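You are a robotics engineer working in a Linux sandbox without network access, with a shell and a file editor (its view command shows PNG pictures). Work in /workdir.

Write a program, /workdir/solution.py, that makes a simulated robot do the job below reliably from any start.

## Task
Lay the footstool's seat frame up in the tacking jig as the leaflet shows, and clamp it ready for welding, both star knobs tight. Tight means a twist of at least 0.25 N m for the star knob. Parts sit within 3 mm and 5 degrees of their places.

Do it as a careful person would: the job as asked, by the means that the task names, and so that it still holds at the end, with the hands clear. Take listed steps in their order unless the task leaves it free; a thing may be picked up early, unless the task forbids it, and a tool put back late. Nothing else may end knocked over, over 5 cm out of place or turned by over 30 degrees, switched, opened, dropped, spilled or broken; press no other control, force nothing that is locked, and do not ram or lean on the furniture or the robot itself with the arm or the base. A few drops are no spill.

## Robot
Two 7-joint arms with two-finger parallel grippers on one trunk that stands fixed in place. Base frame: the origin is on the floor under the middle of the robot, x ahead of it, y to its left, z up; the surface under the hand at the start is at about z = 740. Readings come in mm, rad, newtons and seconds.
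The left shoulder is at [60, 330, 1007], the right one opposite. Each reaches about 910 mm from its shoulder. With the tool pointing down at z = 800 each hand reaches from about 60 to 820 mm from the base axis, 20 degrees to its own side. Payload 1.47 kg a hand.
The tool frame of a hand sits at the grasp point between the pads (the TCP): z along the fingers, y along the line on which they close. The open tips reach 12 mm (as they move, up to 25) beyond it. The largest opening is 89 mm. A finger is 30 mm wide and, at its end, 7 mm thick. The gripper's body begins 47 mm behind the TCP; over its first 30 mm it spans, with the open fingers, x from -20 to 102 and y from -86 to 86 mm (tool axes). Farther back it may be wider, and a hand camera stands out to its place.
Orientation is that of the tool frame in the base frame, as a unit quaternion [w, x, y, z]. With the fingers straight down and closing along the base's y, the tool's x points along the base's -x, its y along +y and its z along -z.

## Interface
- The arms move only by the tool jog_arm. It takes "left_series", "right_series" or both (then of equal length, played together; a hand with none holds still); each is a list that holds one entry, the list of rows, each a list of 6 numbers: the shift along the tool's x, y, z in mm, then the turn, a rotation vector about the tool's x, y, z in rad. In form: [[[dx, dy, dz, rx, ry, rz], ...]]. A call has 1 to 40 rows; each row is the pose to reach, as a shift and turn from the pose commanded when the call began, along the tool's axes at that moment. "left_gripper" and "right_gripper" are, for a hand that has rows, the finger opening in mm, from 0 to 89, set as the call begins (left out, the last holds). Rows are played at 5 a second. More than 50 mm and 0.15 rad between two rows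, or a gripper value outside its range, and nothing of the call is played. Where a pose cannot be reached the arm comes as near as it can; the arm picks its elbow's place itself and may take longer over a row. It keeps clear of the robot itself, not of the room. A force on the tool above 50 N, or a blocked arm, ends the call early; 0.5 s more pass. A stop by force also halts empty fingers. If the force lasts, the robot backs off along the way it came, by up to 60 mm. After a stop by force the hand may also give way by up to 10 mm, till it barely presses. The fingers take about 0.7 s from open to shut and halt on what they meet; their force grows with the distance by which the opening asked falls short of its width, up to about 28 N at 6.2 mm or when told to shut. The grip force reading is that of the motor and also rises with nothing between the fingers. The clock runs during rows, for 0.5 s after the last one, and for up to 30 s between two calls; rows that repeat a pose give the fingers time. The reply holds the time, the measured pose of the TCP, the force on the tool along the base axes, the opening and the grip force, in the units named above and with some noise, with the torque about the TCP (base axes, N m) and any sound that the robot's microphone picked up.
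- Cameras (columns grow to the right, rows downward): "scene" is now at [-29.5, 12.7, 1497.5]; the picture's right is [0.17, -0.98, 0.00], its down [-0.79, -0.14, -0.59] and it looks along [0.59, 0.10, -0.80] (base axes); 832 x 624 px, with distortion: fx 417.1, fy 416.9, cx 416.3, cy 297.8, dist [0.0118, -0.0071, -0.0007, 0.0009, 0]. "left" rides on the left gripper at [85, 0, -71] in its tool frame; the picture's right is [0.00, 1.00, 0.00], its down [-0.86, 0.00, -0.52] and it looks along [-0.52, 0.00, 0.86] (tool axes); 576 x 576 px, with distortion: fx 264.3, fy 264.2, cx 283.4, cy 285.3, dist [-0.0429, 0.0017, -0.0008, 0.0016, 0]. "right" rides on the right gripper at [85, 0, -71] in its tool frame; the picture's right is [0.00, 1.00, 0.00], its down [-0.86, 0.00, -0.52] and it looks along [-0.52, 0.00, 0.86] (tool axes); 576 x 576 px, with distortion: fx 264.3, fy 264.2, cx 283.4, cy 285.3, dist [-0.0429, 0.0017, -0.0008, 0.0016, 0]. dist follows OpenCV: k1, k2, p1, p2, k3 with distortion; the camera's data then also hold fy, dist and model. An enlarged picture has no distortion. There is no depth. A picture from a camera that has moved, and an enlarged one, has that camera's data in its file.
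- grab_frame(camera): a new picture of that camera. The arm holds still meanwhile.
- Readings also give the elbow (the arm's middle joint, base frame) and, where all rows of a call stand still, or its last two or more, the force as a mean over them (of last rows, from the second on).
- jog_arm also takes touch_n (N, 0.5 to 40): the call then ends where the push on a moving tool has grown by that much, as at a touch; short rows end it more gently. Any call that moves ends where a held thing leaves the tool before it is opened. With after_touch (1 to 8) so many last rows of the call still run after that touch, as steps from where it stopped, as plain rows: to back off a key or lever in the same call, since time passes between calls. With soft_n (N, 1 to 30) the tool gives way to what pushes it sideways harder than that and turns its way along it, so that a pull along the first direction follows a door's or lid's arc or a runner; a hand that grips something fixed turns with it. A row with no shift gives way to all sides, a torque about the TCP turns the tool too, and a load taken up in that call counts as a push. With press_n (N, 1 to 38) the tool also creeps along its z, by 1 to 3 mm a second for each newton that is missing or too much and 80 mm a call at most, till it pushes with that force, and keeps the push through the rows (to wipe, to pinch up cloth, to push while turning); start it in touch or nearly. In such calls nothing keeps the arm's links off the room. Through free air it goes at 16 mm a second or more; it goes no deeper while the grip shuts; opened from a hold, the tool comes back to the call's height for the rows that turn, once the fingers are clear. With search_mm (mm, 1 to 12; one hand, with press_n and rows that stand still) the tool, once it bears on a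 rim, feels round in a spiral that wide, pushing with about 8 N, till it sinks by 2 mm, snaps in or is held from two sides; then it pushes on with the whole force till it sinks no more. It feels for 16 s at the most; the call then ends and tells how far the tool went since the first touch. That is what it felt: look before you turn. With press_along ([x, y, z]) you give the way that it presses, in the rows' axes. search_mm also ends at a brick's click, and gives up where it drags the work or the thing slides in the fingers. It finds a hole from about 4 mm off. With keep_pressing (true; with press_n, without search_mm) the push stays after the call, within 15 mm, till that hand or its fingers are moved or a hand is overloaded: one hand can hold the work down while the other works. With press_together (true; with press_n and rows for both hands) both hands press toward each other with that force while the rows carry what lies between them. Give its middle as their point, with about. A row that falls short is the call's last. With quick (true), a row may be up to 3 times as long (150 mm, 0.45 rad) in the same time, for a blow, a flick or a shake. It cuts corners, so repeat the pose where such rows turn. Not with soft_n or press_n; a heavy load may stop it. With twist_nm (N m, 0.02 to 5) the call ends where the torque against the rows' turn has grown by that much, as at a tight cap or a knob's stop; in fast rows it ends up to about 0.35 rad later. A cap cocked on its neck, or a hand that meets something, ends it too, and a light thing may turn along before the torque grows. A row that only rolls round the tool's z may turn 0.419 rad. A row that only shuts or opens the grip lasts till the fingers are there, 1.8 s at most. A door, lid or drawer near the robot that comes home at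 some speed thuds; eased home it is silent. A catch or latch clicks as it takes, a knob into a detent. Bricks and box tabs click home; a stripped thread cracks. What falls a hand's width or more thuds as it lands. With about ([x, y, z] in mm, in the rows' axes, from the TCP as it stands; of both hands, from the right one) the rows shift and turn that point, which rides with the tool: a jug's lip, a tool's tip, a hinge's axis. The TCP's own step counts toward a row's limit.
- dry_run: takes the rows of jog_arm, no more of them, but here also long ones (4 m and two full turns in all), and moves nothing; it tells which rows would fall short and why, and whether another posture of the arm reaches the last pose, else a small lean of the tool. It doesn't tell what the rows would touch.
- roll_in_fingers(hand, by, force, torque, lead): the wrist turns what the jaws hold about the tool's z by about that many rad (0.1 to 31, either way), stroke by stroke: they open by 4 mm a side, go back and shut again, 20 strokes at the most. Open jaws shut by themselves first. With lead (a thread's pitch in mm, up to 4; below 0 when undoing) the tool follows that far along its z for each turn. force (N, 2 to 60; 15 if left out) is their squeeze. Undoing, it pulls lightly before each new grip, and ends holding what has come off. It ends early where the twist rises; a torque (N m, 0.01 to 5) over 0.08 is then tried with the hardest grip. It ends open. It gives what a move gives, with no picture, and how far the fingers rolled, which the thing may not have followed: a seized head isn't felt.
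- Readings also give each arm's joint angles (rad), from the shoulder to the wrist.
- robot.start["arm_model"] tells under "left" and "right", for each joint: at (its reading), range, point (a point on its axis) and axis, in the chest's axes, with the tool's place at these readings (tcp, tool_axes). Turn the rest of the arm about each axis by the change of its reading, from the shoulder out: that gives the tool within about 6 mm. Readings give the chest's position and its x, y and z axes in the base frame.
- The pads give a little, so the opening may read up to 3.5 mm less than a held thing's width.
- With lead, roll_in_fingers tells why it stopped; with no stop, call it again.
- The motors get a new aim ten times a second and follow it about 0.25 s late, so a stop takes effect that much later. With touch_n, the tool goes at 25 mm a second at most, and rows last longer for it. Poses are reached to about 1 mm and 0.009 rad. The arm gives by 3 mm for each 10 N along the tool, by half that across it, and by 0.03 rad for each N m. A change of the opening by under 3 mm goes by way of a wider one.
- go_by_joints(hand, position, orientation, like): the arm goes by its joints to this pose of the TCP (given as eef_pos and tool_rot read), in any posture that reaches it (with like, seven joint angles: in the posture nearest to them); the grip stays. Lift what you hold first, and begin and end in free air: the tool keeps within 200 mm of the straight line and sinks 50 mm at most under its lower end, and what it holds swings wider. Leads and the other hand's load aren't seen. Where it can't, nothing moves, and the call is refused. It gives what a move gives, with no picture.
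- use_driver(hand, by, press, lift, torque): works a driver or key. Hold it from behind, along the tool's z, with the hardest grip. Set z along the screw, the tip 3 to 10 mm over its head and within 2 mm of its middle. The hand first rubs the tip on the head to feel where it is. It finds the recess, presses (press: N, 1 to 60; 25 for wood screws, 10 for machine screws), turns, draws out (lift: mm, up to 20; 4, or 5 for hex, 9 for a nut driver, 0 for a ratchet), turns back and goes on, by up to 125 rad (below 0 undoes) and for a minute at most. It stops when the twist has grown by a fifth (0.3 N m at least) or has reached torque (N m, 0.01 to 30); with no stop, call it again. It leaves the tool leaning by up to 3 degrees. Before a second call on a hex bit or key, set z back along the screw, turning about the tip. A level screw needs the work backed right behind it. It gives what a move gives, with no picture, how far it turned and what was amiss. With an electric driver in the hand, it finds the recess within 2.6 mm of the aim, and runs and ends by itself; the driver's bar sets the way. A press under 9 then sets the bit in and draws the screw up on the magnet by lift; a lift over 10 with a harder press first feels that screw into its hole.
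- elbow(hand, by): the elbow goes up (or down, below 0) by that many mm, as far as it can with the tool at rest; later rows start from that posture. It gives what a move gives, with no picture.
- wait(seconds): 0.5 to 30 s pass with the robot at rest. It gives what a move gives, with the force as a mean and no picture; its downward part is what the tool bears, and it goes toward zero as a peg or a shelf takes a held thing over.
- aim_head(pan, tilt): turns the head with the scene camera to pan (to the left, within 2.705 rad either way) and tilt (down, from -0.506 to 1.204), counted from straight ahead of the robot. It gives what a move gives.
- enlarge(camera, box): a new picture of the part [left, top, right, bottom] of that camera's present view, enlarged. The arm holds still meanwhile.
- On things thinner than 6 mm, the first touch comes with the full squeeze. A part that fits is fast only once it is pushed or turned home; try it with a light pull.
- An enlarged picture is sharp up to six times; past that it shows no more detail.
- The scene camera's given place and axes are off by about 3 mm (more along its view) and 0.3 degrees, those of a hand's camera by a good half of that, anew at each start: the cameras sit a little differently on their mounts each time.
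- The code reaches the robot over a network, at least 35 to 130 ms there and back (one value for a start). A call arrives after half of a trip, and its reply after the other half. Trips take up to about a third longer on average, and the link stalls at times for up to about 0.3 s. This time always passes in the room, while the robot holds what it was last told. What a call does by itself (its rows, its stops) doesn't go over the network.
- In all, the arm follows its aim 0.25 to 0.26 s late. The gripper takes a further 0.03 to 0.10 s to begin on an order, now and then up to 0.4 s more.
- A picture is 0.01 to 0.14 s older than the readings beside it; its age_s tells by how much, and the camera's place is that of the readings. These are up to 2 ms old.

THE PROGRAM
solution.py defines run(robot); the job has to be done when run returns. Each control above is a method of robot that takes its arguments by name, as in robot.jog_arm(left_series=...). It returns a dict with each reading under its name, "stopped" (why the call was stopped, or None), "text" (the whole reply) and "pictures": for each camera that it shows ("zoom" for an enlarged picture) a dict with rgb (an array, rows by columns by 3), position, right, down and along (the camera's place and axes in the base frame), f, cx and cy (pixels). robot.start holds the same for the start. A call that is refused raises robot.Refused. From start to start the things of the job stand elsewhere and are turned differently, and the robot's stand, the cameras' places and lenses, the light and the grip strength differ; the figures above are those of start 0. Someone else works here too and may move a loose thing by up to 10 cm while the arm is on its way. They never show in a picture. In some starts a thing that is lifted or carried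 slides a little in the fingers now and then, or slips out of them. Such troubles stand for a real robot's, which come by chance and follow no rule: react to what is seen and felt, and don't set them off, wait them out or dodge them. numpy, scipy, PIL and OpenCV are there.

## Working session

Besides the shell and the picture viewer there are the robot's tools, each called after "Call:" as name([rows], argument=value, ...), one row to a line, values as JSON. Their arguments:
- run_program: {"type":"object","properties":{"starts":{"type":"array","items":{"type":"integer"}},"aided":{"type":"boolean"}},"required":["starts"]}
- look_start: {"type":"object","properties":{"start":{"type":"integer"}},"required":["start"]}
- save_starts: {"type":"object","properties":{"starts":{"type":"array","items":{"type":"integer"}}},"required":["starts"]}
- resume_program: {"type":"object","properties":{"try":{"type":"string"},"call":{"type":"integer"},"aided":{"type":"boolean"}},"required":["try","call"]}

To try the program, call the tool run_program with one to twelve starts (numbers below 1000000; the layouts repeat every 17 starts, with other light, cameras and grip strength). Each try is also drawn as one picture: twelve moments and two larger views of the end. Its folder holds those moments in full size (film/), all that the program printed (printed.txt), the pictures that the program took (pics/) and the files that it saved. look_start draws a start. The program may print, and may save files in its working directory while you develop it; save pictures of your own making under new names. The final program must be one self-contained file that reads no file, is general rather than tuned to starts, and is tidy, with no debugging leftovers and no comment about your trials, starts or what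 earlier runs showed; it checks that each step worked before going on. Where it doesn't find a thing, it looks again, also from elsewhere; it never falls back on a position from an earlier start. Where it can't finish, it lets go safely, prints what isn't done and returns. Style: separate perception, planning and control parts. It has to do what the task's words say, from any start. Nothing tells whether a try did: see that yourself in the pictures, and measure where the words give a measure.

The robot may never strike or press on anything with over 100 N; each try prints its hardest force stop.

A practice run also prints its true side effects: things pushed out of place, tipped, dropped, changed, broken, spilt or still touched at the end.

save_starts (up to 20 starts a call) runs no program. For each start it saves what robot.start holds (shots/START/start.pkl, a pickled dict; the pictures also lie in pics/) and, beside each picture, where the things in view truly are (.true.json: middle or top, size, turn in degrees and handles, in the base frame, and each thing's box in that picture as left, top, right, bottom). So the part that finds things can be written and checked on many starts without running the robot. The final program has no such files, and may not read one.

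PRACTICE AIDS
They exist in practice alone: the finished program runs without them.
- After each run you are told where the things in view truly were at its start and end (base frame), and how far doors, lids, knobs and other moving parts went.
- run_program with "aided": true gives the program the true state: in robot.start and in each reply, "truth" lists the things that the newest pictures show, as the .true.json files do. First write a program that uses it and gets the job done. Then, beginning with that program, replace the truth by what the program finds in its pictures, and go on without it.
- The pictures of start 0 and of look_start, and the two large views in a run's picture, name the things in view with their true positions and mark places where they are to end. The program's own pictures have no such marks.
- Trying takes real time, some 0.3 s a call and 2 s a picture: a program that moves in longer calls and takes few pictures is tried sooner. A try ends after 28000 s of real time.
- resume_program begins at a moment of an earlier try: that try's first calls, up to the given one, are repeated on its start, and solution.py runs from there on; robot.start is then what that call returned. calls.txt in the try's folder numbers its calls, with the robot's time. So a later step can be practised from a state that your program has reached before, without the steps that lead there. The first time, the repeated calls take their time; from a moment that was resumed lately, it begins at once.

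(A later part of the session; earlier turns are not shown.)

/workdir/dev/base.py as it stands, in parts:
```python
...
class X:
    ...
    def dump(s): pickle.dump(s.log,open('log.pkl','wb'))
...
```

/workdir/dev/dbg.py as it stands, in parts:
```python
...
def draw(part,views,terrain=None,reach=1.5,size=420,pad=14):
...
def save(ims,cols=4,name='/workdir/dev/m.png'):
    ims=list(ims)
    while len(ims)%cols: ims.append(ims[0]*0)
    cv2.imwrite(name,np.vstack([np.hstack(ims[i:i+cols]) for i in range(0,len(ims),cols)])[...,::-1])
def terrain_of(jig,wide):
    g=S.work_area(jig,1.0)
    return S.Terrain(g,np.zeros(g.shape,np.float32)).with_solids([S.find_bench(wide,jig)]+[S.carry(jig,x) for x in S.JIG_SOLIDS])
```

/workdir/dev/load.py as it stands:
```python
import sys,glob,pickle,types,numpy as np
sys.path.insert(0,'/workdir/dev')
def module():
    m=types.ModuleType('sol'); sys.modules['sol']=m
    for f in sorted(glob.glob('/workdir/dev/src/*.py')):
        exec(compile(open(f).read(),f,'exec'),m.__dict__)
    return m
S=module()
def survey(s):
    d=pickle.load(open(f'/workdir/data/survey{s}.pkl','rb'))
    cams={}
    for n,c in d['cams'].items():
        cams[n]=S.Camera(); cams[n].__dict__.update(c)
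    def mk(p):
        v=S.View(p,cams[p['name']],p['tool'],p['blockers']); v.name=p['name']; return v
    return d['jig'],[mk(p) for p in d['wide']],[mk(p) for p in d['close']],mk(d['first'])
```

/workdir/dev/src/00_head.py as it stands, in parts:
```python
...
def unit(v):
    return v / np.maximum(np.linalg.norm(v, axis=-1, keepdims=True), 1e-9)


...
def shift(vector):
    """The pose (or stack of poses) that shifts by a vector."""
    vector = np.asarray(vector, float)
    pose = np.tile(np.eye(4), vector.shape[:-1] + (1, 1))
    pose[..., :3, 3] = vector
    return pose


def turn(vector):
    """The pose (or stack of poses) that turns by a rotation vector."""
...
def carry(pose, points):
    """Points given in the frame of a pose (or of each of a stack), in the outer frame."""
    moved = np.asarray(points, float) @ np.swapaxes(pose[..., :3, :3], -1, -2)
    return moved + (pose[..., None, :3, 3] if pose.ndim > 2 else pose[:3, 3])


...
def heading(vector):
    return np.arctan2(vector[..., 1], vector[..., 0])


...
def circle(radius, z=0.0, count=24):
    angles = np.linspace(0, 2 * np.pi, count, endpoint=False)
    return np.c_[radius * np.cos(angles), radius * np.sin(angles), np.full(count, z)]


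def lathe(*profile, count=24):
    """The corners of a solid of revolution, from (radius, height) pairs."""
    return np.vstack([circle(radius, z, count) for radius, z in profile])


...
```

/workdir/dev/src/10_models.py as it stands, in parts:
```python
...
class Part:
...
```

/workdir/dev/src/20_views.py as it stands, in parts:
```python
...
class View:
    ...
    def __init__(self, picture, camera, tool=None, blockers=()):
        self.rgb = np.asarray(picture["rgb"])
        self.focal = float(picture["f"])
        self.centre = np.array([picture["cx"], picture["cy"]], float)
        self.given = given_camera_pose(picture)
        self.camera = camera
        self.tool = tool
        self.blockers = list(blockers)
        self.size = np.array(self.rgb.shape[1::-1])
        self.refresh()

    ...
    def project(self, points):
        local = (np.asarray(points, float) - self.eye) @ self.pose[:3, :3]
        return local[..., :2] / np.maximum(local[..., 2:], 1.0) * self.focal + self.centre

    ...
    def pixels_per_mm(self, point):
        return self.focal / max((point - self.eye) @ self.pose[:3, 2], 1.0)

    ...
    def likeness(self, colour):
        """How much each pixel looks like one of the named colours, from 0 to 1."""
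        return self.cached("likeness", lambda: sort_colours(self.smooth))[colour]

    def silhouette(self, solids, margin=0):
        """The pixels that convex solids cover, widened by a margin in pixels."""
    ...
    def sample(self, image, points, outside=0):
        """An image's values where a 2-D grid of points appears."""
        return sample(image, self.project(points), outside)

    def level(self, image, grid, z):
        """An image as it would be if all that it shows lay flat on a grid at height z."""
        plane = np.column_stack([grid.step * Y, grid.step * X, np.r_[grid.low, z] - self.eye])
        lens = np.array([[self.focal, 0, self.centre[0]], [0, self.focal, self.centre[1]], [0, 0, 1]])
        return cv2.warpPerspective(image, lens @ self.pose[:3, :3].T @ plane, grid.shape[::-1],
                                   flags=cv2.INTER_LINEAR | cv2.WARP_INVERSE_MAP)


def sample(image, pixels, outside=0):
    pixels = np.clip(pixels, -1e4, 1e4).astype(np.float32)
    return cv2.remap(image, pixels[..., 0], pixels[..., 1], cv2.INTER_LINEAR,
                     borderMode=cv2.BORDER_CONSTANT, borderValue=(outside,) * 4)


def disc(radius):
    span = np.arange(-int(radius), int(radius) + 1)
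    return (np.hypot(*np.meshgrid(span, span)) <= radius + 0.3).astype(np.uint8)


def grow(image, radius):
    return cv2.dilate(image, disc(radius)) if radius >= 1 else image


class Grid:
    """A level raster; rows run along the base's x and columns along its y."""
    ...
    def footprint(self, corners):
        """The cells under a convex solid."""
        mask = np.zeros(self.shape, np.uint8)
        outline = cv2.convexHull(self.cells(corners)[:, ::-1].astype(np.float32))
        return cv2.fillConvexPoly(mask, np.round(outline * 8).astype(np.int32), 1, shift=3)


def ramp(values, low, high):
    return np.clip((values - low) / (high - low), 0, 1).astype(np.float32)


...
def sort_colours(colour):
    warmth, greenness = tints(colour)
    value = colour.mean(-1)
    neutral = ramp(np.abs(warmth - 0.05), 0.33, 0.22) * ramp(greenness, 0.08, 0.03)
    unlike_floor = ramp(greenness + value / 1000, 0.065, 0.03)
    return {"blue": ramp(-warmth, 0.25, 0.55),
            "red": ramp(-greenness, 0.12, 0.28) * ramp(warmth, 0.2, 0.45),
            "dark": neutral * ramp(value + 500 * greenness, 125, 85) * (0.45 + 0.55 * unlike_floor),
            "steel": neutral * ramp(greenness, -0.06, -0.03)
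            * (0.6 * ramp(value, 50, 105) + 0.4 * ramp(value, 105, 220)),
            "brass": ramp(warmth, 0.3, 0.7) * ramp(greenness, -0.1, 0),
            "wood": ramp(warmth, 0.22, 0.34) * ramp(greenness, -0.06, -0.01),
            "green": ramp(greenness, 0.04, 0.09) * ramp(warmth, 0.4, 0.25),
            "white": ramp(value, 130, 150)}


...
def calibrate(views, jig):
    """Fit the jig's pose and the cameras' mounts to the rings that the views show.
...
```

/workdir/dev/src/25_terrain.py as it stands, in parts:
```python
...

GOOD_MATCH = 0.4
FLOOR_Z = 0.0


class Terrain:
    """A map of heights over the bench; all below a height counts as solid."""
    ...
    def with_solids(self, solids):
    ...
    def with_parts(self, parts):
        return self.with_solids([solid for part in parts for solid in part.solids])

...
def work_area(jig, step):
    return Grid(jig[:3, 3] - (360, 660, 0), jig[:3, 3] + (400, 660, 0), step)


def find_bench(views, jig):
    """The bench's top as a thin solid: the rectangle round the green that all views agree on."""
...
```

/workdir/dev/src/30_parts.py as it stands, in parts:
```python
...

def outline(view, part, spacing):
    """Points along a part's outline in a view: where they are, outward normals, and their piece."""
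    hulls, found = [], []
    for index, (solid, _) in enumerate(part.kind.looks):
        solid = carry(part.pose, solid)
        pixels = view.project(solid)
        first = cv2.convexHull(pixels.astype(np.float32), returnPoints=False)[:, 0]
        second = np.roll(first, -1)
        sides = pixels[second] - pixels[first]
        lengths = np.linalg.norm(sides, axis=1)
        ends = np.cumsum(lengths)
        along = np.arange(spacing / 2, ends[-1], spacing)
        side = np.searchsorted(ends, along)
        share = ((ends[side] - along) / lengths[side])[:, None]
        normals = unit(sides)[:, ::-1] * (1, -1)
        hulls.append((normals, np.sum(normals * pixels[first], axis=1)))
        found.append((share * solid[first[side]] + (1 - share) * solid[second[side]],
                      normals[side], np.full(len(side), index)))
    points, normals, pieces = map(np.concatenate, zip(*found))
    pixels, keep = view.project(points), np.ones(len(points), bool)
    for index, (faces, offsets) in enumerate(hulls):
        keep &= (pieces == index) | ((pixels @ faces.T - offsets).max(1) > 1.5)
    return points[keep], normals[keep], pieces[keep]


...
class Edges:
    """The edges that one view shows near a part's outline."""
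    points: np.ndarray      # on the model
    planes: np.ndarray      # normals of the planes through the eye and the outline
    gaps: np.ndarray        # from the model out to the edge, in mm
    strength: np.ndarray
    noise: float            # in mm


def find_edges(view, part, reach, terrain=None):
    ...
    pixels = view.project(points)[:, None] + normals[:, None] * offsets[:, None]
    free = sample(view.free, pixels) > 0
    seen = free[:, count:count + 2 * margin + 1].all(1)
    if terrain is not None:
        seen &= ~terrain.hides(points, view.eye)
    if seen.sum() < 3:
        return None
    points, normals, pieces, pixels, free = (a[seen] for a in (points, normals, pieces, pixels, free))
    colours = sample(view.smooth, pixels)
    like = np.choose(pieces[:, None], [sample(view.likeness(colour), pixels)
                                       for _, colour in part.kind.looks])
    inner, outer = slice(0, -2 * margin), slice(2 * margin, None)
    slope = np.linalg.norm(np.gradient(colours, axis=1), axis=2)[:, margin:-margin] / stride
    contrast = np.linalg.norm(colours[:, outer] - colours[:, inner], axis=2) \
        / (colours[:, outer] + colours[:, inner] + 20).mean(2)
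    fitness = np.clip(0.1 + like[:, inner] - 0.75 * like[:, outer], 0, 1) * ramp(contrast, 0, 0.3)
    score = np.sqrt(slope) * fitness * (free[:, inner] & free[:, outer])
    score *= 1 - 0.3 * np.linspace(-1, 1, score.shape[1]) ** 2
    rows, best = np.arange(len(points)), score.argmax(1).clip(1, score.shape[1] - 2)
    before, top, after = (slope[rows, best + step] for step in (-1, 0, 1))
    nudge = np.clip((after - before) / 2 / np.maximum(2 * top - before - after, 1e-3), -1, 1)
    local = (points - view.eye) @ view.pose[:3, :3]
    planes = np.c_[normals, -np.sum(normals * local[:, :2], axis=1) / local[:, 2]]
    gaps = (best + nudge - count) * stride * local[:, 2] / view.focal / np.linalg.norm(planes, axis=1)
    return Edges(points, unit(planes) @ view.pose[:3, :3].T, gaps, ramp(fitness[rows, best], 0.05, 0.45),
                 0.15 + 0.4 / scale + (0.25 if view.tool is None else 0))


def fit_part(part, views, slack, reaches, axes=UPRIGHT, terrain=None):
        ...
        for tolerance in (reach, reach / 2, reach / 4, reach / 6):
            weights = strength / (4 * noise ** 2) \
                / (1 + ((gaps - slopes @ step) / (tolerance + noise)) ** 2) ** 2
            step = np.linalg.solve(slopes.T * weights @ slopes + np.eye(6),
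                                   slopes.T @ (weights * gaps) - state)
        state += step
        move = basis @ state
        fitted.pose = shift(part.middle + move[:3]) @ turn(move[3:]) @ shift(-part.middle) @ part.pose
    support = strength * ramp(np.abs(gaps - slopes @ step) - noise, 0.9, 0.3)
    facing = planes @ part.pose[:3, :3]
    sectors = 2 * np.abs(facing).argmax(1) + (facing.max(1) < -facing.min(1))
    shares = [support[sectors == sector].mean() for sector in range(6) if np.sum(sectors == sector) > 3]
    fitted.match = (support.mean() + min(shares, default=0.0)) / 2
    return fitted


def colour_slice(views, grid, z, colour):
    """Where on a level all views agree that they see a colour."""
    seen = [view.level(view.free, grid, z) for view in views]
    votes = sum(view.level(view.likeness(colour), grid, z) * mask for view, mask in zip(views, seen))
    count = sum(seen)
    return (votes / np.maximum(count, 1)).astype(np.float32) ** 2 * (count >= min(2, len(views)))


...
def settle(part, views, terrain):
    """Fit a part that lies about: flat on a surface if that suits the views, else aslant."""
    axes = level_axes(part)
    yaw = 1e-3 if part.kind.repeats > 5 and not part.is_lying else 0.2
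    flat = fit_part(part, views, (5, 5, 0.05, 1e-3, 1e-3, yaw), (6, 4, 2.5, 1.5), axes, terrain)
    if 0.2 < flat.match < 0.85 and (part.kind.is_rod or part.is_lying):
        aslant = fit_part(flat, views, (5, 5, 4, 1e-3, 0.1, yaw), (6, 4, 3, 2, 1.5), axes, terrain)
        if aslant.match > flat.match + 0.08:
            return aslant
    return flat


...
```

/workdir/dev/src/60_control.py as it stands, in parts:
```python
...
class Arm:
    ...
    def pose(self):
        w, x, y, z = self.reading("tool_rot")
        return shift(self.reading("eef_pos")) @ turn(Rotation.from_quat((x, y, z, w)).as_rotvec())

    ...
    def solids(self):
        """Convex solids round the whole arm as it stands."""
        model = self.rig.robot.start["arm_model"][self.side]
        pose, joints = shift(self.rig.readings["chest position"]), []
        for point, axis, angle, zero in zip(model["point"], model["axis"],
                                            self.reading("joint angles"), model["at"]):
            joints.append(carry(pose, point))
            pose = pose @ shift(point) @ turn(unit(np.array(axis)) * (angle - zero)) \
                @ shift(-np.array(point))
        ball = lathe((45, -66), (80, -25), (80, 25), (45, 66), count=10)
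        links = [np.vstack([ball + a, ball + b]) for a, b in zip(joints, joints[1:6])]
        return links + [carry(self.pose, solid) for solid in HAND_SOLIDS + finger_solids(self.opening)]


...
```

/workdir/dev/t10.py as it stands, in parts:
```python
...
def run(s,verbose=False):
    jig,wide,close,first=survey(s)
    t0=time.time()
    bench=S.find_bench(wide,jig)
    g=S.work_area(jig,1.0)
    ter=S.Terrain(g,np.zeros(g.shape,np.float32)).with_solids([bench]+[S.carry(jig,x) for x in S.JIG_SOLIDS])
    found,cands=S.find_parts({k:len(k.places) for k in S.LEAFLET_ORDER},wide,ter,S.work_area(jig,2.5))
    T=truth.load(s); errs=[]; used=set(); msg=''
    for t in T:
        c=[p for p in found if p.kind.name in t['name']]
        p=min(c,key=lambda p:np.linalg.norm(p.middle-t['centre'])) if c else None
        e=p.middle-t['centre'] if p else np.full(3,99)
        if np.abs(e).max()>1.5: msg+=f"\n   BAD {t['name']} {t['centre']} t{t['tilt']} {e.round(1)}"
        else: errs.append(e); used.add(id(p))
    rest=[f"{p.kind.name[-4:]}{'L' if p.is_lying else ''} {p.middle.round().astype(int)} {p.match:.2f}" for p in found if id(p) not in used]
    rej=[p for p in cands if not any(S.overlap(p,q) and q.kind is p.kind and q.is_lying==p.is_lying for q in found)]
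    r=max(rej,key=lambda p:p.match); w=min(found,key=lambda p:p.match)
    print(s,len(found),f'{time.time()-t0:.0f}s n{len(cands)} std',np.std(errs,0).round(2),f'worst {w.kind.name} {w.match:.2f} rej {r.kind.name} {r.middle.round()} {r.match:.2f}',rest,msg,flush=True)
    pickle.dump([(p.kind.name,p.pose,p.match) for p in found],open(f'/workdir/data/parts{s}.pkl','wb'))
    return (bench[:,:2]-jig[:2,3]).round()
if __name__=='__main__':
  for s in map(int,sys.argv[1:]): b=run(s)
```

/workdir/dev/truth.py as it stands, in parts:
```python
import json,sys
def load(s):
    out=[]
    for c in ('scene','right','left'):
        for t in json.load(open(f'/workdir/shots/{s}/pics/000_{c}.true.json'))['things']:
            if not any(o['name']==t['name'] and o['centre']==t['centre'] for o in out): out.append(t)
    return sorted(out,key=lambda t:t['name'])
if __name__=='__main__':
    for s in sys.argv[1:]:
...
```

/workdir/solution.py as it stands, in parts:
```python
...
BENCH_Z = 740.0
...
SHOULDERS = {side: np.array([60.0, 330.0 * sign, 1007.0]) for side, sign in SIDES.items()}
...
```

```bash
cd /workdir/dev && sed -i 's|self.centre = np.array(\[picture\["cx"\], picture\["cy"\]\], float)|self.centre = np.array([picture["cx"], picture["cy"]]) - 0.5     # pixels count from their middles|' src/20_views.py && cat > t15.py <<'E'
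from dbg import *
for s in range(17):
    jig,wide,close,first=survey(s)
    j,err=S.calibrate(close,jig)
    d=pickle.load(open(f'/workdir/data/survey{s}.pkl','rb')); d['jig']=j; d['cams']={v.name:vars(v.camera) for v in close}
    pickle.dump(d,open(f'/workdir/data/survey{s}.pkl','wb'))
    print(s,(j[:3,3]-np.round(j[:3,3]/2)*2).round(2),round(S.heading(j[:3,0]),4),round(err,2))
E
python3 t15.py; export OMP_NUM_THREADS=1 OPENBLAS_NUM_THREADS=1; (python3 t10.py 0 1 2 3 4 5 6 7 8 > a.txt &  python3 t10.py 9 10 11 12 13 14 15 16 > b.txt; wait); cat a.txt b.txt
```

```text
0 [-0.09 -0.   -0.15] -0.0011 0.13
1 [0.05 0.1  0.16] -0.0015 0.13
2 [ 0.01 -0.04 -0.16] -0.0026 0.18
3 [ 0.11  0.15 -0.18] 0.0028 0.14
4 [ 0.04  0.21 -0.18] -0.003 0.14
5 [-0.06  0.3   0.51] -0.0009 0.15
6 [-0.02  0.15  0.14] 0.0025 0.16
7 [ 0.05 -0.08 -0.31] -0.0003 0.12
8 [0.02 0.05 0.34] 0.0021 0.17
9 [ 0.14  0.43 -0.38] 0.0012 0.12
10 [-0.1  -0.1  -0.13] -0.0002 0.19
11 [0.12 0.12 0.26] -0.0021 0.15
12 [ 0.08  0.24 -0.  ] 0.0008 0.17
13 [ 0.08  0.27 -0.09] 0.0 0.1
14 [ 0.06  0.23 -0.01] 0.0012 0.15
15 [ 0.01 -0.11  0.19] -0.0012 0.28
16 [0.06 0.08 0.09] 0.0017 0.13
0 17 7s n100 std [0.35 0.32 0.15] worst short tube 0.41 rej thin tube [ 639. -168.  757.] 0.40 ['knob [490 343 765] 0.76', 'knob [ 693 -278  765] 0.62', 'cket [ 392 -168  771] 0.62', 'cket [ 713 -361  761] 0.51'] 
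   BAD round leg socket [715.0, -362.0, 761.0] t0 [-1.8  0.5 -0. ]
   BAD thin tube [523.0, -359.0, 747.0] t0 [-153.7  293.3    0.5]
   BAD thin tube [639.0, -168.0, 757.0] t0 [-269.7  102.3   -9.5]
1 19 8s n100 std [0.35 0.29 0.38] worst thin tube 0.46 rej short tube [ 418. -114.  760.] 0.30 ['knob [ 602 -176  765] 0.85', 'knob [379 409 755] 0.62', 'cket [ 515 -300  771] 0.74'] 
2 19 7s n101 std [0.37 0.4  0.38] worst thin tube 0.50 rej long tube [568. 298. 760.] 0.38 ['knob [ 632 -378  765] 0.81', 'knob [379 351 755] 0.70', 'cket [ 488 -417  761] 0.50'] 
3 19 7s n108 std [0.63 0.3  0.45] worst short tube 0.51 rej long tube [400. 197. 760.] 0.35 ['knob [406 368 765] 0.89', 'knobL [ 754 -512  758] 0.69', 'cket [ 616 -467  771] 0.88'] 
4 19 7s n109 std [0.54 0.51 0.24] worst leg socket 0.40 rej stop pin [208. 424. 762.] 0.40 ['knob [ 539 -434  765] 0.87', 'knob [272  65 765] 0.79', 'cket [ 301 -332  771] 0.73', ' pinL [194 432 750] 0.43'] 
   BAD blue stop pin [208.0, 423.0, 762.0] t0 [-14.1   9.  -12.4]
5 19 8s n99 std [0.22 0.16 0.2 ] worst stop pin 0.53 rej long tube [618. 248. 760.] 0.45 ['knob [ 663 -383  765] 0.87', 'knob [563 434 755] 0.82', 'cket [ 536 -421  771] 0.85'] 
6 19 7s n102 std [0.62 0.27 0.21] worst short tube 0.48 rej thin tube [ 811. -166.  747.] 0.29 ['tube [556 436 750] 0.48', 'knob [655 258 765] 0.74', 'knob [ 652 -435  765] 0.59', 'cketL [ 430 -469  752] 0.51'] 
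   BAD short tube [558.0, 437.0, 750.0] t0 [-2.2 -0.8 -0. ]
7 19 7s n95 std [0.31 0.28 0.35] worst leg socket 0.45 rej star knob [ 464. -245.  769.] 0.37 ['tube [426 303 747] 0.67', 'knob [ 467 -244  765] 0.92', 'knob [701 500 765] 0.78', 'cket [ 415 -154  761] 0.52'] 
   BAD short tube [425.0, 303.0, 750.0] t0 [ 0.7  0.3 -3.3]
8 18 7s n101 std [0.46 0.32 0.19] worst stop pin 0.60 rej long tube [455.  72. 760.] 0.27 ['knob [ 579 -263  765] 0.93', 'cket [419 -26 761] 0.90'] 
9 19 7s n94 std [0.33 0.42 0.2 ] worst leg socket 0.60 rej star knob [ 804. -541.  767.] 0.39 ['knob [ 799 -537  765] 0.73', 'knob [678 309 765] 0.72', 'cket [ 515 -514  771] 0.77'] 
10 19 7s n104 std [0.13 0.2  0.19] worst star knob 0.46 rej stop pin [482. 301. 750.] 0.51 ['knobL [568 453 757] 0.61', 'knob [ 839 -430  755] 0.46', 'cket [ 690 -372  771] 0.73'] 
11 18 7s n102 std [0.39 0.27 0.19] worst stop pin 0.51 rej long tube [593. 248. 760.] 0.43 ['knob [ 602 -451  755] 0.72', 'cket [ 446 -148  771] 0.91'] 
12 19 7s n103 std [0.23 0.34 0.33] worst leg socket 0.62 rej long tube [642. 198. 760.] 0.41 ['knob [ 667 -426  765] 0.92', 'knob [528 -17 765] 0.89', 'cket [ 498 -478  771] 0.89'] 
13 19 7s n98 std [0.27 0.22 0.22] worst thin tube 0.48 rej long tube [500. 198. 760.] 0.42 ['knob [516 274 765] 0.94', 'knob [ 674 -380  765] 0.83', 'cket [ 682 -322  771] 0.73'] 
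14 19 8s n99 std [0.38 0.22 0.2 ] worst thin tube 0.42 rej long tube [568. 248. 760.] 0.42 ['knob [443  83 765] 0.82', 'knob [ 641 -389  765] 0.75', 'cket [ 364 -103  761] 0.61', 'cket [ 683 -454  761] 0.51'] 
   BAD round leg socket [684.0, -456.0, 761.0] t0 [-1.1  2.  -0. ]
15 19 7s n101 std [0.34 0.18 0.19] worst short tube 0.48 rej star knob [421. 340. 768.] 0.32 ['knob [ 651 -388  765] 0.66', 'knob [417 341 765] 0.51', 'cket [ 519 -321  771] 0.91'] 
16 19 7s n105 std [0.45 0.22 0.14] worst leg socket 0.56 rej star knob [574. 469. 770.] 0.36 ['knob [576 467 765] 0.80', 'knob [ 692 -351  755] 0.58', 'cket [ 393 -316  771] 0.82'] 
```

```bash
cd /workdir/dev && cat > t11.py <<'E'
from dbg import *
ims=[]
for s,k,c,y,att in ((0,S.THIN_TUBE,(639,-168,757.5),0,S.UPRIGHT),(0,S.SOCKET,(715,-362,761),0,S.UPRIGHT),(4,S.PIN,(208,423,762),0,S.UPRIGHT),(8,S.KNOB,(607,546,757.5),90,S.LYING),(6,S.SHORT_TUBE,(558,437,750),5,S.UPRIGHT),(10,S.KNOB,(839,-430,755),0,S.UPRIGHT)):
    jig,wide,close,first=survey(s); ter=terrain_of(jig,wide)
    p=S.Part(k,S.shift(c)@S.turn(np.radians(y)*S.Z)@att)
    q=S.settle(p,wide,ter); print(q.middle,q.match)
    d=draw(q if k is S.KNOB else p,wide,ter,size=300,reach=2.5)[:6]; ims+=d+[d[0]*0]*(6-len(d))
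save(ims,6)
E
python3 t11.py
```

```text
[ 638.71807601 -167.73727208  757.4866978 ] 0.3959365
[ 713.13731725 -361.45923121  760.99684337] 0.5062186
[207.87634444 424.01594352 761.99788763] 0.3946878
[598.98921026 546.05440772 757.50124669] 0.4873072
[556.10086541 436.25682214 749.99734692] 0.51869977
[ 838.3096579  -429.57740647  755.00106945] 0.35387665
```

View /workdir/dev/m.png

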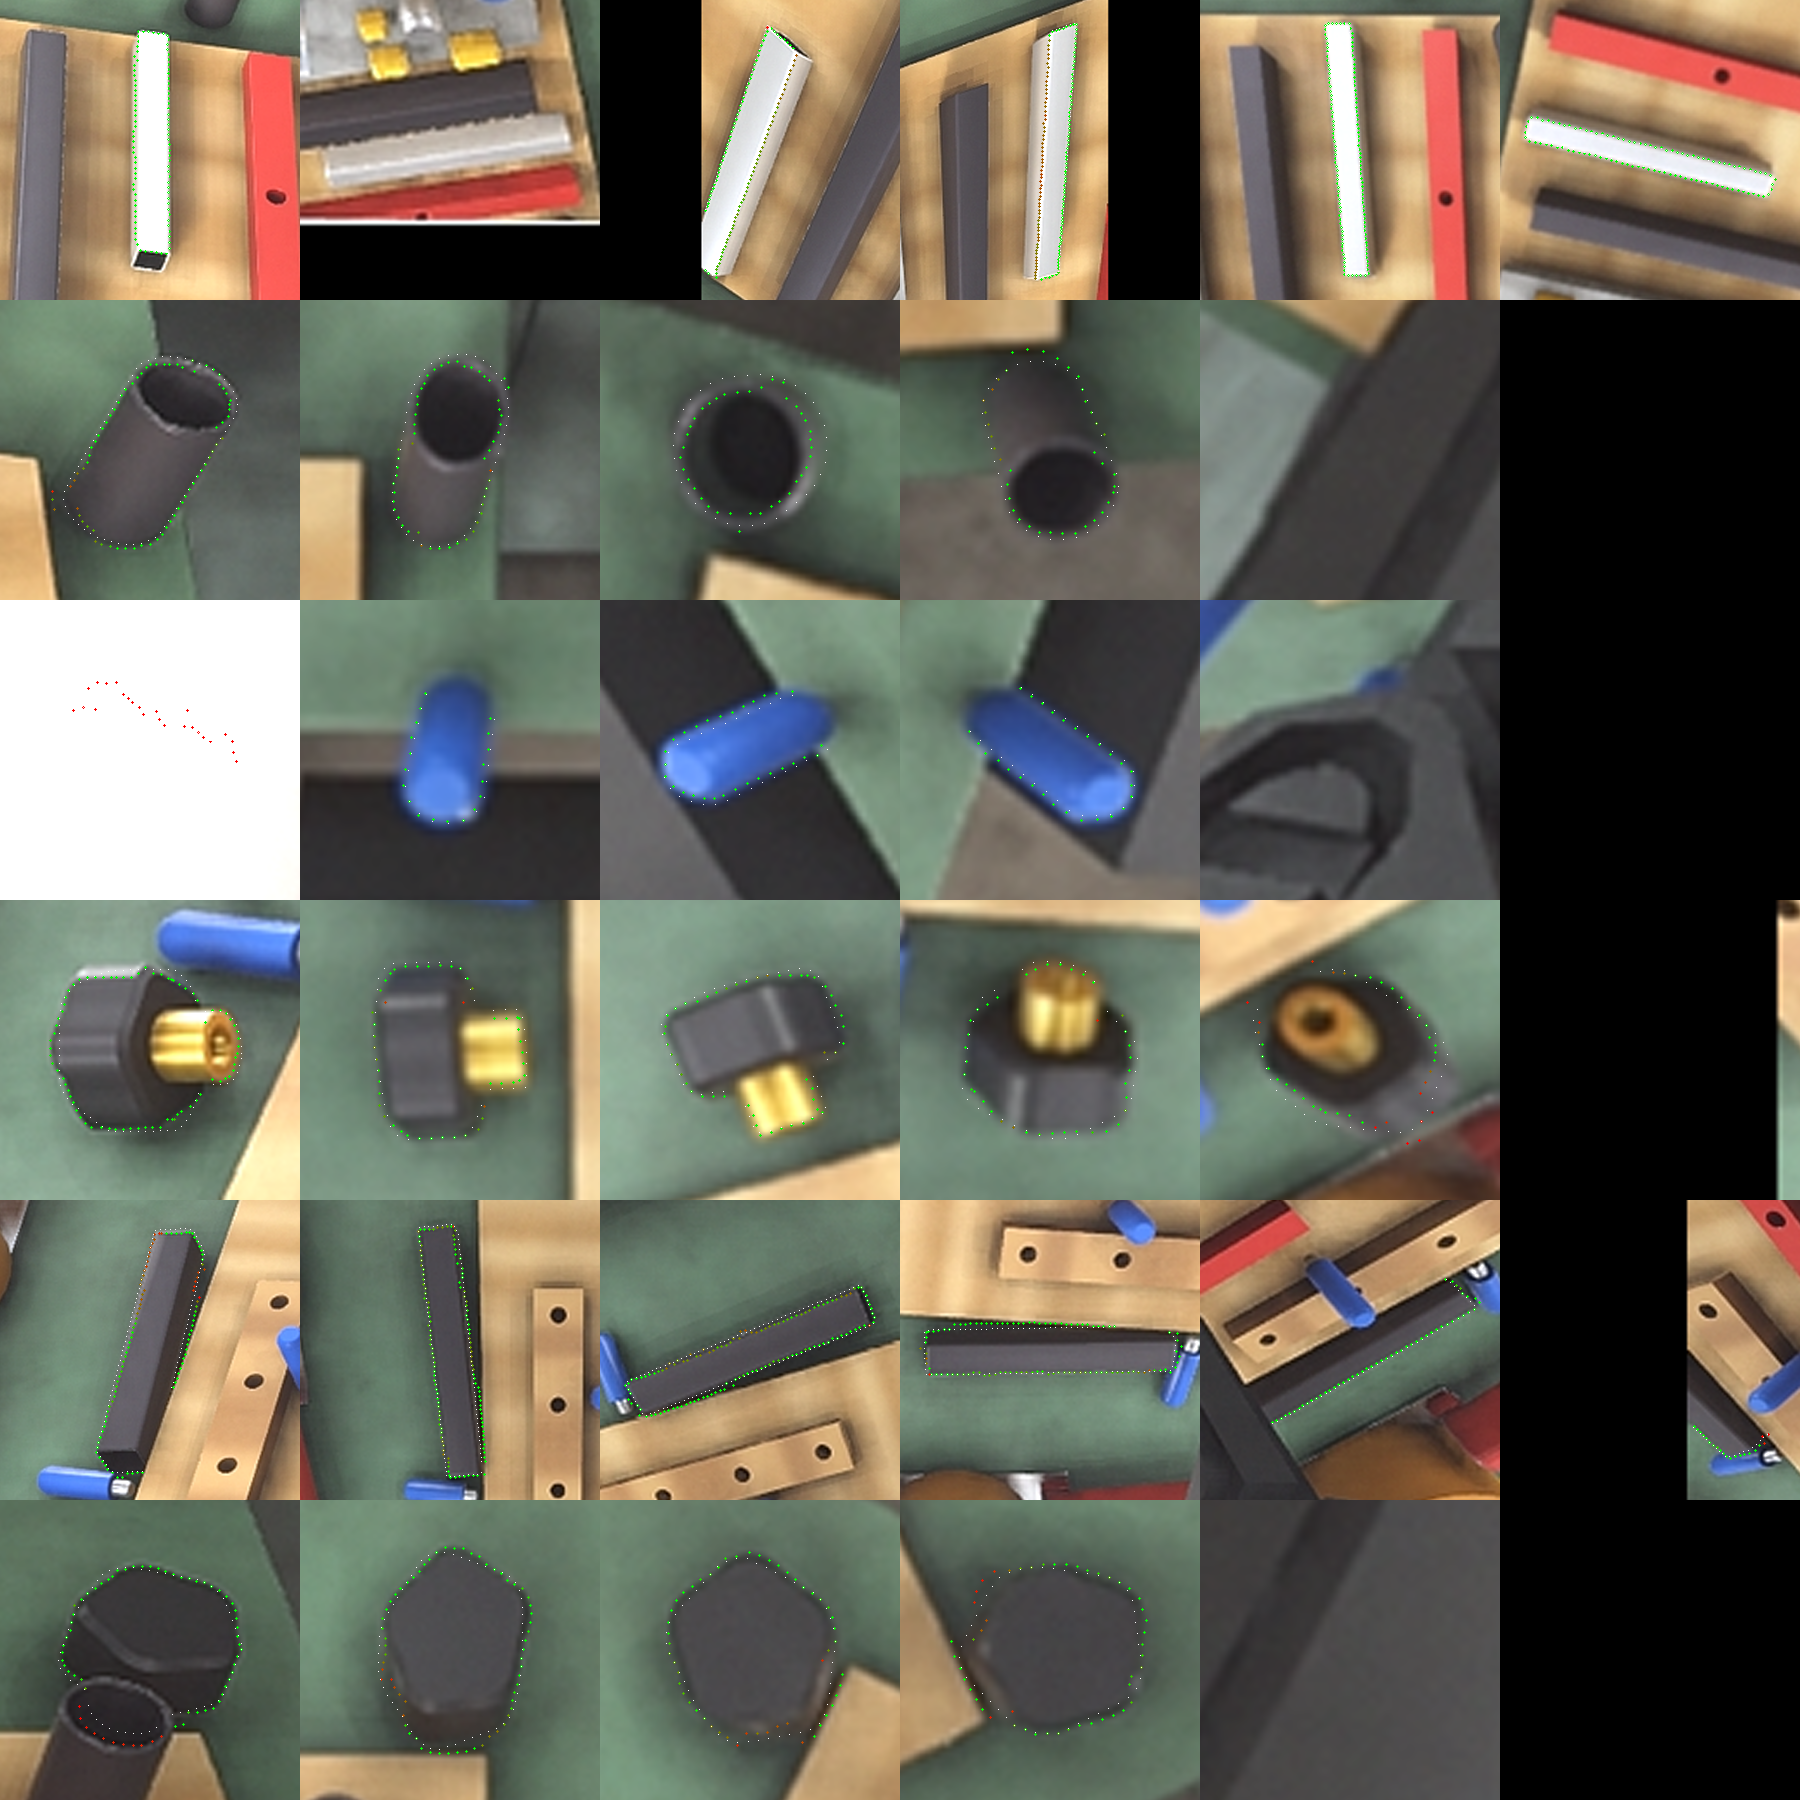

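```bash
cd /workdir/dev && cat > t16.py <<'E'
from dbg import *
ims=[]
jig,wide,close,first=survey(4)
for v in (wide[1],wide[0],first):
    im=v.rgb.copy(); im[(v.free==0)]=im[(v.free==0)]//2+np.array([100,0,0],np.uint8); ims.append(cv2.resize(im,(600,452)))
# knob tops, rectified
tops=[]
for s,c in ((12,(528,-17)),(13,(516,274)),(8,(579,-263)),(7,(467,-244)),(4,(272,65)),(14,(443,83))):
    jig,wide,close,first=survey(s); c=np.r_[c,780.]
    v=max([v for v in wide+close if v.name!='scene' and (v.project(c)>40).all() and (v.project(c)<v.size-40).all() and v.sample(v.free,c[None,None])[0,0]],key=lambda v:v.pixels_per_mm(c)*S.unit(v.eye-c)[2]**4)
    g=S.Grid(c-30,c+30,0.2); im=np.clip(v.level(v.colour,g,779.)*1.6,0,255).astype(np.uint8)[:300,:300].copy()
    for r in (16,18,20): cv2.circle(im,(150,150),r*5,(0,255,255),1)
    tops.append(im)
cv2.imwrite('m.png',np.vstack([np.hstack(ims),np.hstack(tops)])[...,::-1])
E
python3 t16.py
```

```text
(no output)
```

View /workdir/dev/m.png

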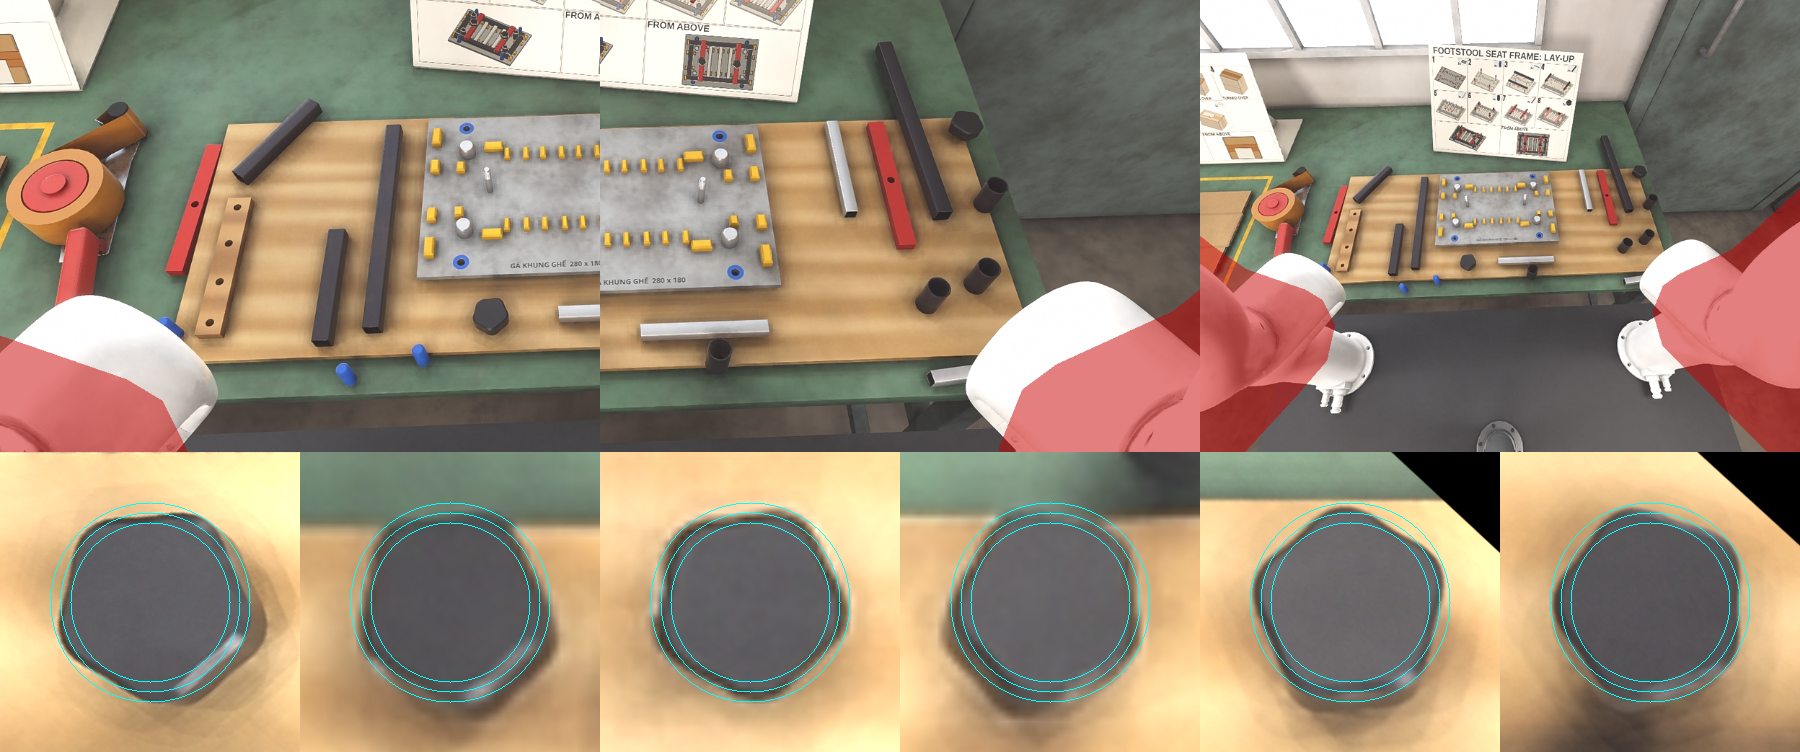

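```bash
cd /workdir/dev && python3 - <<'E'
p='src/60_control.py'; s=open(p).read()
s=s.replace('''        return links + [carry(self.pose''','''        links.append(1.6 * ball + joints[1])
        return links + [carry(self.pose''')
open(p,'w').write(s)
p='load.py'; s=open(p).read()
s=s.replace("p['tool'],p['blockers'])","p['tool'],list(p['blockers'])+[1.6*S.lathe((45,-66),(80,-25),(80,25),(45,66),count=10)+sh for sh in S.SHOULDERS.values()])")
open(p,'w').write(s)
p='src/30_parts.py'; s=open(p).read()
s=s.replace('''def outline(view''','''GOOD_MATCH = 0.45
CONTRASTS = np.array([[0.33, 0.33, 0.33], [1.0, 0, -1.0], [-1.6, 3.2, -1.6]], np.float32)


def outline(view''',1)
s=s.replace('''    strength: np.ndarray
    noise''','''    strength: np.ndarray    # how much they look like the part's edges
    hollow: np.ndarray      # where the part's colour is missing inside the outline
    noise''')
s=s.replace('''    colours = sample(view.smooth, pixels)
''','''    colours = sample(view.smooth, pixels) @ CONTRASTS.T
''').replace("(colours[:, outer] + colours[:, inner] + 20).mean(2)","(colours[:, outer, 0] + colours[:, inner, 0] + 20)").replace("ramp(contrast, 0, 0.3)","ramp(contrast, 0, 0.25)")
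s=s.replace('''    return Edges(points, unit(planes) @ view.pose[:3, :3].T, gaps, ramp(fitness[rows, best], 0.05, 0.45),
                 0.15''','''    return Edges(points, unit(planes) @ view.pose[:3, :3].T, gaps, ramp(fitness[rows, best], 0.05, 0.4),
                 (like[:, :count + margin].max(1) < 0.15) & (pieces == 0),
                 0.15''')
i=s.index("    support = strength * ramp"); j=s.index("def colour_slice")
s=s[:i]+'''    fitted.match = rate_match(fitted, found, gaps - slopes @ step)
    return fitted


def rate_match(part, found, misfits):
    """How well the edges bear a part out.  Of many views, the worst is taken to be blocked."""
    votes = [edges.strength * ramp(np.abs(misfit) - edges.noise, 1.3, 0.4) - 1.5 * edges.hollow
             for edges, misfit in zip(found, np.split(misfits, np.cumsum([len(e.gaps) for e in found])))]
    order = np.argsort([vote.mean() for vote in votes])[len(found) > 2:]
    votes = np.concatenate([votes[index] for index in order])
    ends = np.abs(np.vstack([found[index].planes for index in order]) @ part.pose[:3, 0]) > 0.3
    if part.kind.is_rod and ends.any():
        return float(0.6 * votes.mean() + 0.4 * votes[ends].mean())
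    return float(votes.mean())


'''+s[j:]
open(p,'w').write(s)
p='src/25_terrain.py'; s=open(p).read()
s=s.replace("GOOD_MATCH = 0.4\nFLOOR_Z = 0.0\n\n\n","")
open(p,'w').write(s)
E
cat > all10.sh <<'E'
export OMP_NUM_THREADS=1 OPENBLAS_NUM_THREADS=1; (python3 $1 0 1 2 3 4 5 6 7 8 > a.txt 2>&1 &  python3 $1 9 10 11 12 13 14 15 16 > b.txt 2>&1; wait); cat a.txt b.txt
E
bash all10.sh t10.py
```

```text
0 19 7s n100 std [0.24 0.28 0.21] worst short tube 0.77 rej thin tube [481.  -0. 755.] 0.69 ['knob [ 693 -278  765] 0.95', 'knob [490 343 765] 0.95', 'cket [ 392 -168  771] 0.97'] 
1 19 8s n100 std [0.32 0.28 0.29] worst star knob 0.83 rej leg socket [395. 193. 756.] 0.61 ['knob [ 602 -176  765] 0.99', 'knob [379 409 755] 0.83', 'cket [ 515 -300  771] 0.98'] 
2 19 7s n101 std [0.33 0.38 0.34] worst leg socket 0.83 rej long tube [568. 298. 760.] 0.64 ['knob [ 632 -378  765] 0.96', 'knob [379 351 755] 0.91', 'cket [ 488 -417  761] 0.83'] 
3 19 7s n108 std [0.58 0.34 0.39] worst star knob 0.89 rej star knob [404. 365. 769.] 0.60 ['knob [406 367 765] 0.99', 'knobL [ 754 -512  758] 0.89', 'cket [ 616 -467  771] 0.97'] 
4 19 7s n110 std [0.54 0.47 0.16] worst leg socket 0.83 rej stop pin [189. 422. 747.] 0.55 ['tube [ 223 -385  748] 0.95', 'knob [ 539 -434  765] 0.99', 'knob [272  65 765] 0.98', 'cket [ 301 -332  771] 0.92'] 
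   BAD thin tube [223.0, -387.0, 747.0] t0 [0.5 1.5 1.2]
5 19 8s n99 std [0.14 0.18 0.23] worst stop pin 0.94 rej long tube [618. 248. 760.] 0.70 ['knob [563 434 755] 0.98', 'knob [ 663 -383  765] 0.97', 'cket [ 536 -421  771] 0.96'] 
6 19 7s n102 std [0.62 0.26 0.18] worst leg socket 0.82 rej star knob [ 649. -437.  772.] 0.54 ['knob [ 652 -435  765] 0.98', 'knob [655 258 765] 0.97', 'cketL [ 430 -469  752] 0.82'] 
7 19 7s n95 std [0.22 0.23 0.29] worst leg socket 0.82 rej leg socket [425. 255. 750.] 0.68 ['knob [701 500 765] 0.98', 'knob [ 467 -244  765] 0.98', 'cket [ 415 -154  761] 0.85'] 
8 18 7s n101 std [0.46 0.33 0.19] worst leg socket 0.91 rej thin tube [819. -38. 738.] 0.57 ['knob [ 579 -263  765] 0.99', 'cket [419 -26 761] 0.99'] 
9 19 7s n94 std [0.33 0.34 0.29] worst star knob 0.90 rej star knob [ 804. -535.  768.] 0.66 ['knob [ 799 -537  765] 0.95', 'knob [678 309 765] 0.90', 'cket [ 515 -514  771] 0.97'] 
10 19 7s n104 std [0.13 0.21 0.17] worst leg socket 0.84 rej leg socket [ 457. -391.  753.] 0.74 ['knob [ 839 -430  755] 0.88', 'knobL [568 453 758] 0.87', 'cket [ 690 -372  771] 0.93'] 
11 18 7s n102 std [0.37 0.28 0.15] worst star knob 0.91 rej long tube [592. 248. 760.] 0.61 ['knob [ 603 -451  755] 0.91', 'cket [ 446 -148  771] 1.00'] 
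12 19 7s n103 std [0.22 0.19 0.22] worst leg socket 0.89 rej thin tube [962. 596. 736.] 0.62 ['knob [528 -17 765] 0.98', 'knob [ 667 -426  765] 0.97', 'cket [ 498 -478  771] 0.99'] 
13 19 7s n98 std [0.26 0.24 0.24] worst leg socket 0.91 rej star knob [513. 275. 769.] 0.66 ['knob [516 274 765] 0.98', 'knob [ 674 -380  765] 0.94', 'cket [ 682 -322  771] 0.96'] 
14 19 7s n99 std [0.32 0.31 0.21] worst thin tube 0.79 rej long tube [568. 248. 760.] 0.68 ['knob [ 641 -389  765] 0.98', 'knob [443  83 765] 0.92', 'cket [ 364 -103  761] 0.91'] 
15 19 7s n102 std [0.27 0.2  0.17] worst short tube 0.86 rej star knob [ 654. -386.  769.] 0.62 ['knob [ 651 -388  765] 0.98', 'knob [417 341 765] 0.94', 'cket [ 519 -321  771] 0.99'] 
16 19 7s n105 std [0.43 0.21 0.25] worst stop pin 0.90 rej star knob [574. 469. 770.] 0.60 ['knob [576 467 765] 1.00', 'knob [ 692 -352  755] 0.97', 'cket [ 393 -316  771] 0.99'] 
```

```bash
cd /workdir/dev && sed -i 's/(0.45 + 0.55 \* unlike_floor)/(0.75 + 0.25 * unlike_floor)/' src/20_views.py && sed -i 's/GOOD_MATCH = 0.45/GOOD_MATCH = 0.65/; s/if 0.2 < flat.match < 0.85 and/if 0.2 < flat.match < 0.93 and/; s/aslant.match > flat.match + 0.08/aslant.match > flat.match + 0.06/' src/30_parts.py && bash all10.sh t10.py | cut -c1-230
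```

```text
0 19 8s n102 std [0.25 0.28 0.21] worst short tube 0.80 rej thin tube [481.  -0. 755.] 0.69 ['knob [ 693 -278  765] 0.97', 'knob [490 343 765] 0.95', 'cket [ 392 -168  771] 0.97'] 
1 19 8s n103 std [0.32 0.28 0.29] worst star knob 0.81 rej star knob [377. 406. 760.] 0.61 ['knob [ 602 -176  765] 0.99', 'knob [379 408 755] 0.81', 'cket [ 515 -300  771] 0.99'] 
2 19 7s n103 std [0.33 0.39 0.34] worst leg socket 0.85 rej long tube [568. 298. 760.] 0.64 ['knob [ 632 -378  765] 0.95', 'knob [379 351 755] 0.88', 'cket [ 488 -417  761] 0.85'] 
3 19 8s n107 std [0.58 0.34 0.39] worst star knob 0.87 rej star knob [404. 365. 770.] 0.60 ['knob [406 367 765] 0.99', 'knobL [ 754 -512  758] 0.87', 'cket [ 616 -467  771] 0.98'] 
4 19 8s n110 std [0.54 0.47 0.16] worst leg socket 0.84 rej star knob [268.  66. 768.] 0.60 ['tube [ 223 -385  748] 0.95', 'knob [ 539 -434  765] 0.99', 'knob [272  65 765] 0.98', 'cket [ 301 -332  771] 0.92'] 
   BAD thin tube [223.0, -387.0, 747.0] t0 [0.5 1.5 1.2]
5 19 8s n103 std [0.14 0.18 0.23] worst leg socket 0.92 rej long tube [618. 248. 760.] 0.70 ['knob [563 434 755] 0.97', 'knob [ 663 -383  765] 0.97', 'cket [ 536 -422  771] 0.96'] 
6 19 7s n102 std [0.62 0.26 0.18] worst leg socket 0.75 rej star knob [ 654. -432.  771.] 0.59 ['knob [ 652 -435  765] 0.98', 'knob [655 258 765] 0.97', 'cketL [ 430 -469  752] 0.75'] 
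7 19 7s n94 std [0.22 0.22 0.29] worst leg socket 0.81 rej leg socket [ 422. -157.  749.] 0.63 ['knob [701 500 765] 0.99', 'knob [ 467 -244  765] 0.98', 'cket [ 415 -154  761] 0.83'] 
8 19 6s n105 std [0.46 0.32 0.19] worst star knob 0.87 rej thin tube [819. -38. 738.] 0.57 ['knob [ 579 -263  765] 0.99', 'knobL [599 546 758] 0.87', 'cket [419 -26 761] 0.98'] 
9 19 7s n99 std [0.33 0.34 0.28] worst star knob 0.89 rej star knob [ 804. -535.  768.] 0.66 ['knob [ 799 -537  765] 0.93', 'knob [678 309 765] 0.89', 'cket [ 515 -514  771] 0.97'] 
10 19 7s n107 std [0.13 0.22 0.17] worst leg socket 0.83 rej leg socket [ 457. -391.  753.] 0.75 ['knobL [568 452 758] 0.88', 'knob [ 839 -430  755] 0.88', 'cket [ 690 -372  771] 0.94'] 
11 19 8s n106 std [0.37 0.29 0.15] worst star knob 0.85 rej long tube [619. 248. 760.] 0.70 ['knob [ 603 -451  755] 0.90', 'knobL [563 445 758] 0.85', 'cket [ 446 -148  771] 1.00'] 
12 19 8s n106 std [0.23 0.19 0.22] worst leg socket 0.87 rej thin tube [962. 596. 736.] 0.62 ['knob [528 -17 765] 0.99', 'knob [ 667 -426  765] 0.97', 'cket [ 498 -478  771] 0.98'] 
13 19 8s n107 std [0.26 0.24 0.24] worst leg socket 0.90 rej star knob [512. 275. 770.] 0.69 ['knob [516 274 765] 0.99', 'knob [ 674 -380  765] 0.94', 'cket [ 682 -322  771] 0.95'] 
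14 19 7s n99 std [0.32 0.31 0.21] worst thin tube 0.79 rej long tube [568. 248. 760.] 0.67 ['knob [ 641 -389  765] 0.98', 'knob [443  83 765] 0.93', 'cket [ 364 -103  761] 0.90'] 
15 19 7s n101 std [0.28 0.2  0.17] worst short tube 0.82 rej star knob [ 653. -393.  766.] 0.66 ['knob [ 651 -388  765] 0.98', 'knob [417 341 765] 0.94', 'cket [ 519 -321  771] 0.99'] 
16 19 7s n110 std [0.43 0.22 0.2 ] worst stop pin 0.90 rej leg socket [348. 193. 759.] 0.63 ['knob [576 467 765] 1.00', 'knob [ 693 -352  755] 0.96', 'cket [ 393 -316  771] 0.99'] 
```

```bash
cd /workdir/dev && cat >> src/25_terrain.py <<'E'


def strange_pixels(view, jig, bench, parts):
    """Masks of what a view shows that is neither bench, board nor floor, and of where it can tell."""
    board, *fixtures = (carry(jig, solid) for solid in JIG_SOLIDS)
    plain = (view.likeness("green") > 0.4) \
        | (view.likeness("wood") > 0.4) & (view.silhouette([board], 2) > 0) \
        | (view.likeness("white") < 0.5) & (view.silhouette([bench - (bench - bench.mean(0)) / 80]) == 0)
    known = view.silhouette(fixtures + [solid for part in parts for solid in part.solids],
                            2.5 * view.pixels_per_mm(jig[:3, 3]))
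    telling = view.free * (1 - known)
    strange = cv2.morphologyEx((~plain).astype(np.uint8), cv2.MORPH_CLOSE, disc(2))
    return strange * telling, telling


def find_clutter(views, jig, bench, parts):
    """The heights of all else that stands on the bench, carved out of the room by the views."""
    grid = work_area(jig, 4.0)
    masks = [strange_pixels(view, jig, bench, parts) for view in views]
    heights, stands = np.zeros(grid.shape, np.float32), np.zeros(grid.shape, np.uint8)
    for z in BENCH_Z + np.arange(16, 180, 12):
        strange, telling = (sum(view.level(mask[index], grid, z) for view, mask in zip(views, masks))
                            for index in (0, 1))
        filled = ((strange >= 0.8 * telling) & (strange >= 2)).astype(np.uint8)
        filled = cv2.morphologyEx(filled, cv2.MORPH_OPEN, disc(1))
        filled = cv2.morphologyEx(filled, cv2.MORPH_CLOSE, disc(4))
        heights[filled > 0] = z + 10
        stands |= filled * (z < BENCH_Z + 45)
    heights[heights > BENCH_Z + 175] = BENCH_Z + 400
    heights = grow(heights * stands * grid.footprint(bench), 1)
    fine = work_area(jig, 1.0)
    return cv2.resize(heights, None, fx=4, fy=4, interpolation=cv2.INTER_NEAREST)[
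        2:fine.shape[0] + 2, 2:fine.shape[1] + 2]
E
cat > t17.py <<'E'
from dbg import *
import time
K={k.name:k for k in S.LEAFLET_ORDER}
def world(s):
    jig,wide,close,first=survey(s)
    parts=[S.Part(K[n],p,m) for n,p,m in pickle.load(open(f'/workdir/data/parts{s}.pkl','rb'))]
    bench=S.find_bench(wide,jig)
    h=S.find_clutter(wide,jig,bench,parts)
    ter=S.Terrain(S.work_area(jig,1.0),h).with_solids([bench]+[S.carry(jig,x) for x in S.JIG_SOLIDS])
    pickle.dump((jig,ter.heights.astype(np.float16),bench),open(f'/workdir/data/terr{s}.pkl','wb'))
    return jig,parts,ter
if __name__=='__main__':
  ims=[]
  for s in range(17):
    jig,parts,ter=world(s)
    h=ter.with_parts(parts).heights[60::2,::2][::-1,::-1]
    im=cv2.applyColorMap(np.clip((h-730)*2,0,255).astype(np.uint8),cv2.COLORMAP_TURBO)[...,::-1].copy(); cv2.putText(im,str(s),(5,25),0,.9,(255,255,255),2)
    ims.append(im)
  save(ims,3)
E
python3 t17.py
```

```text
(no output)
```

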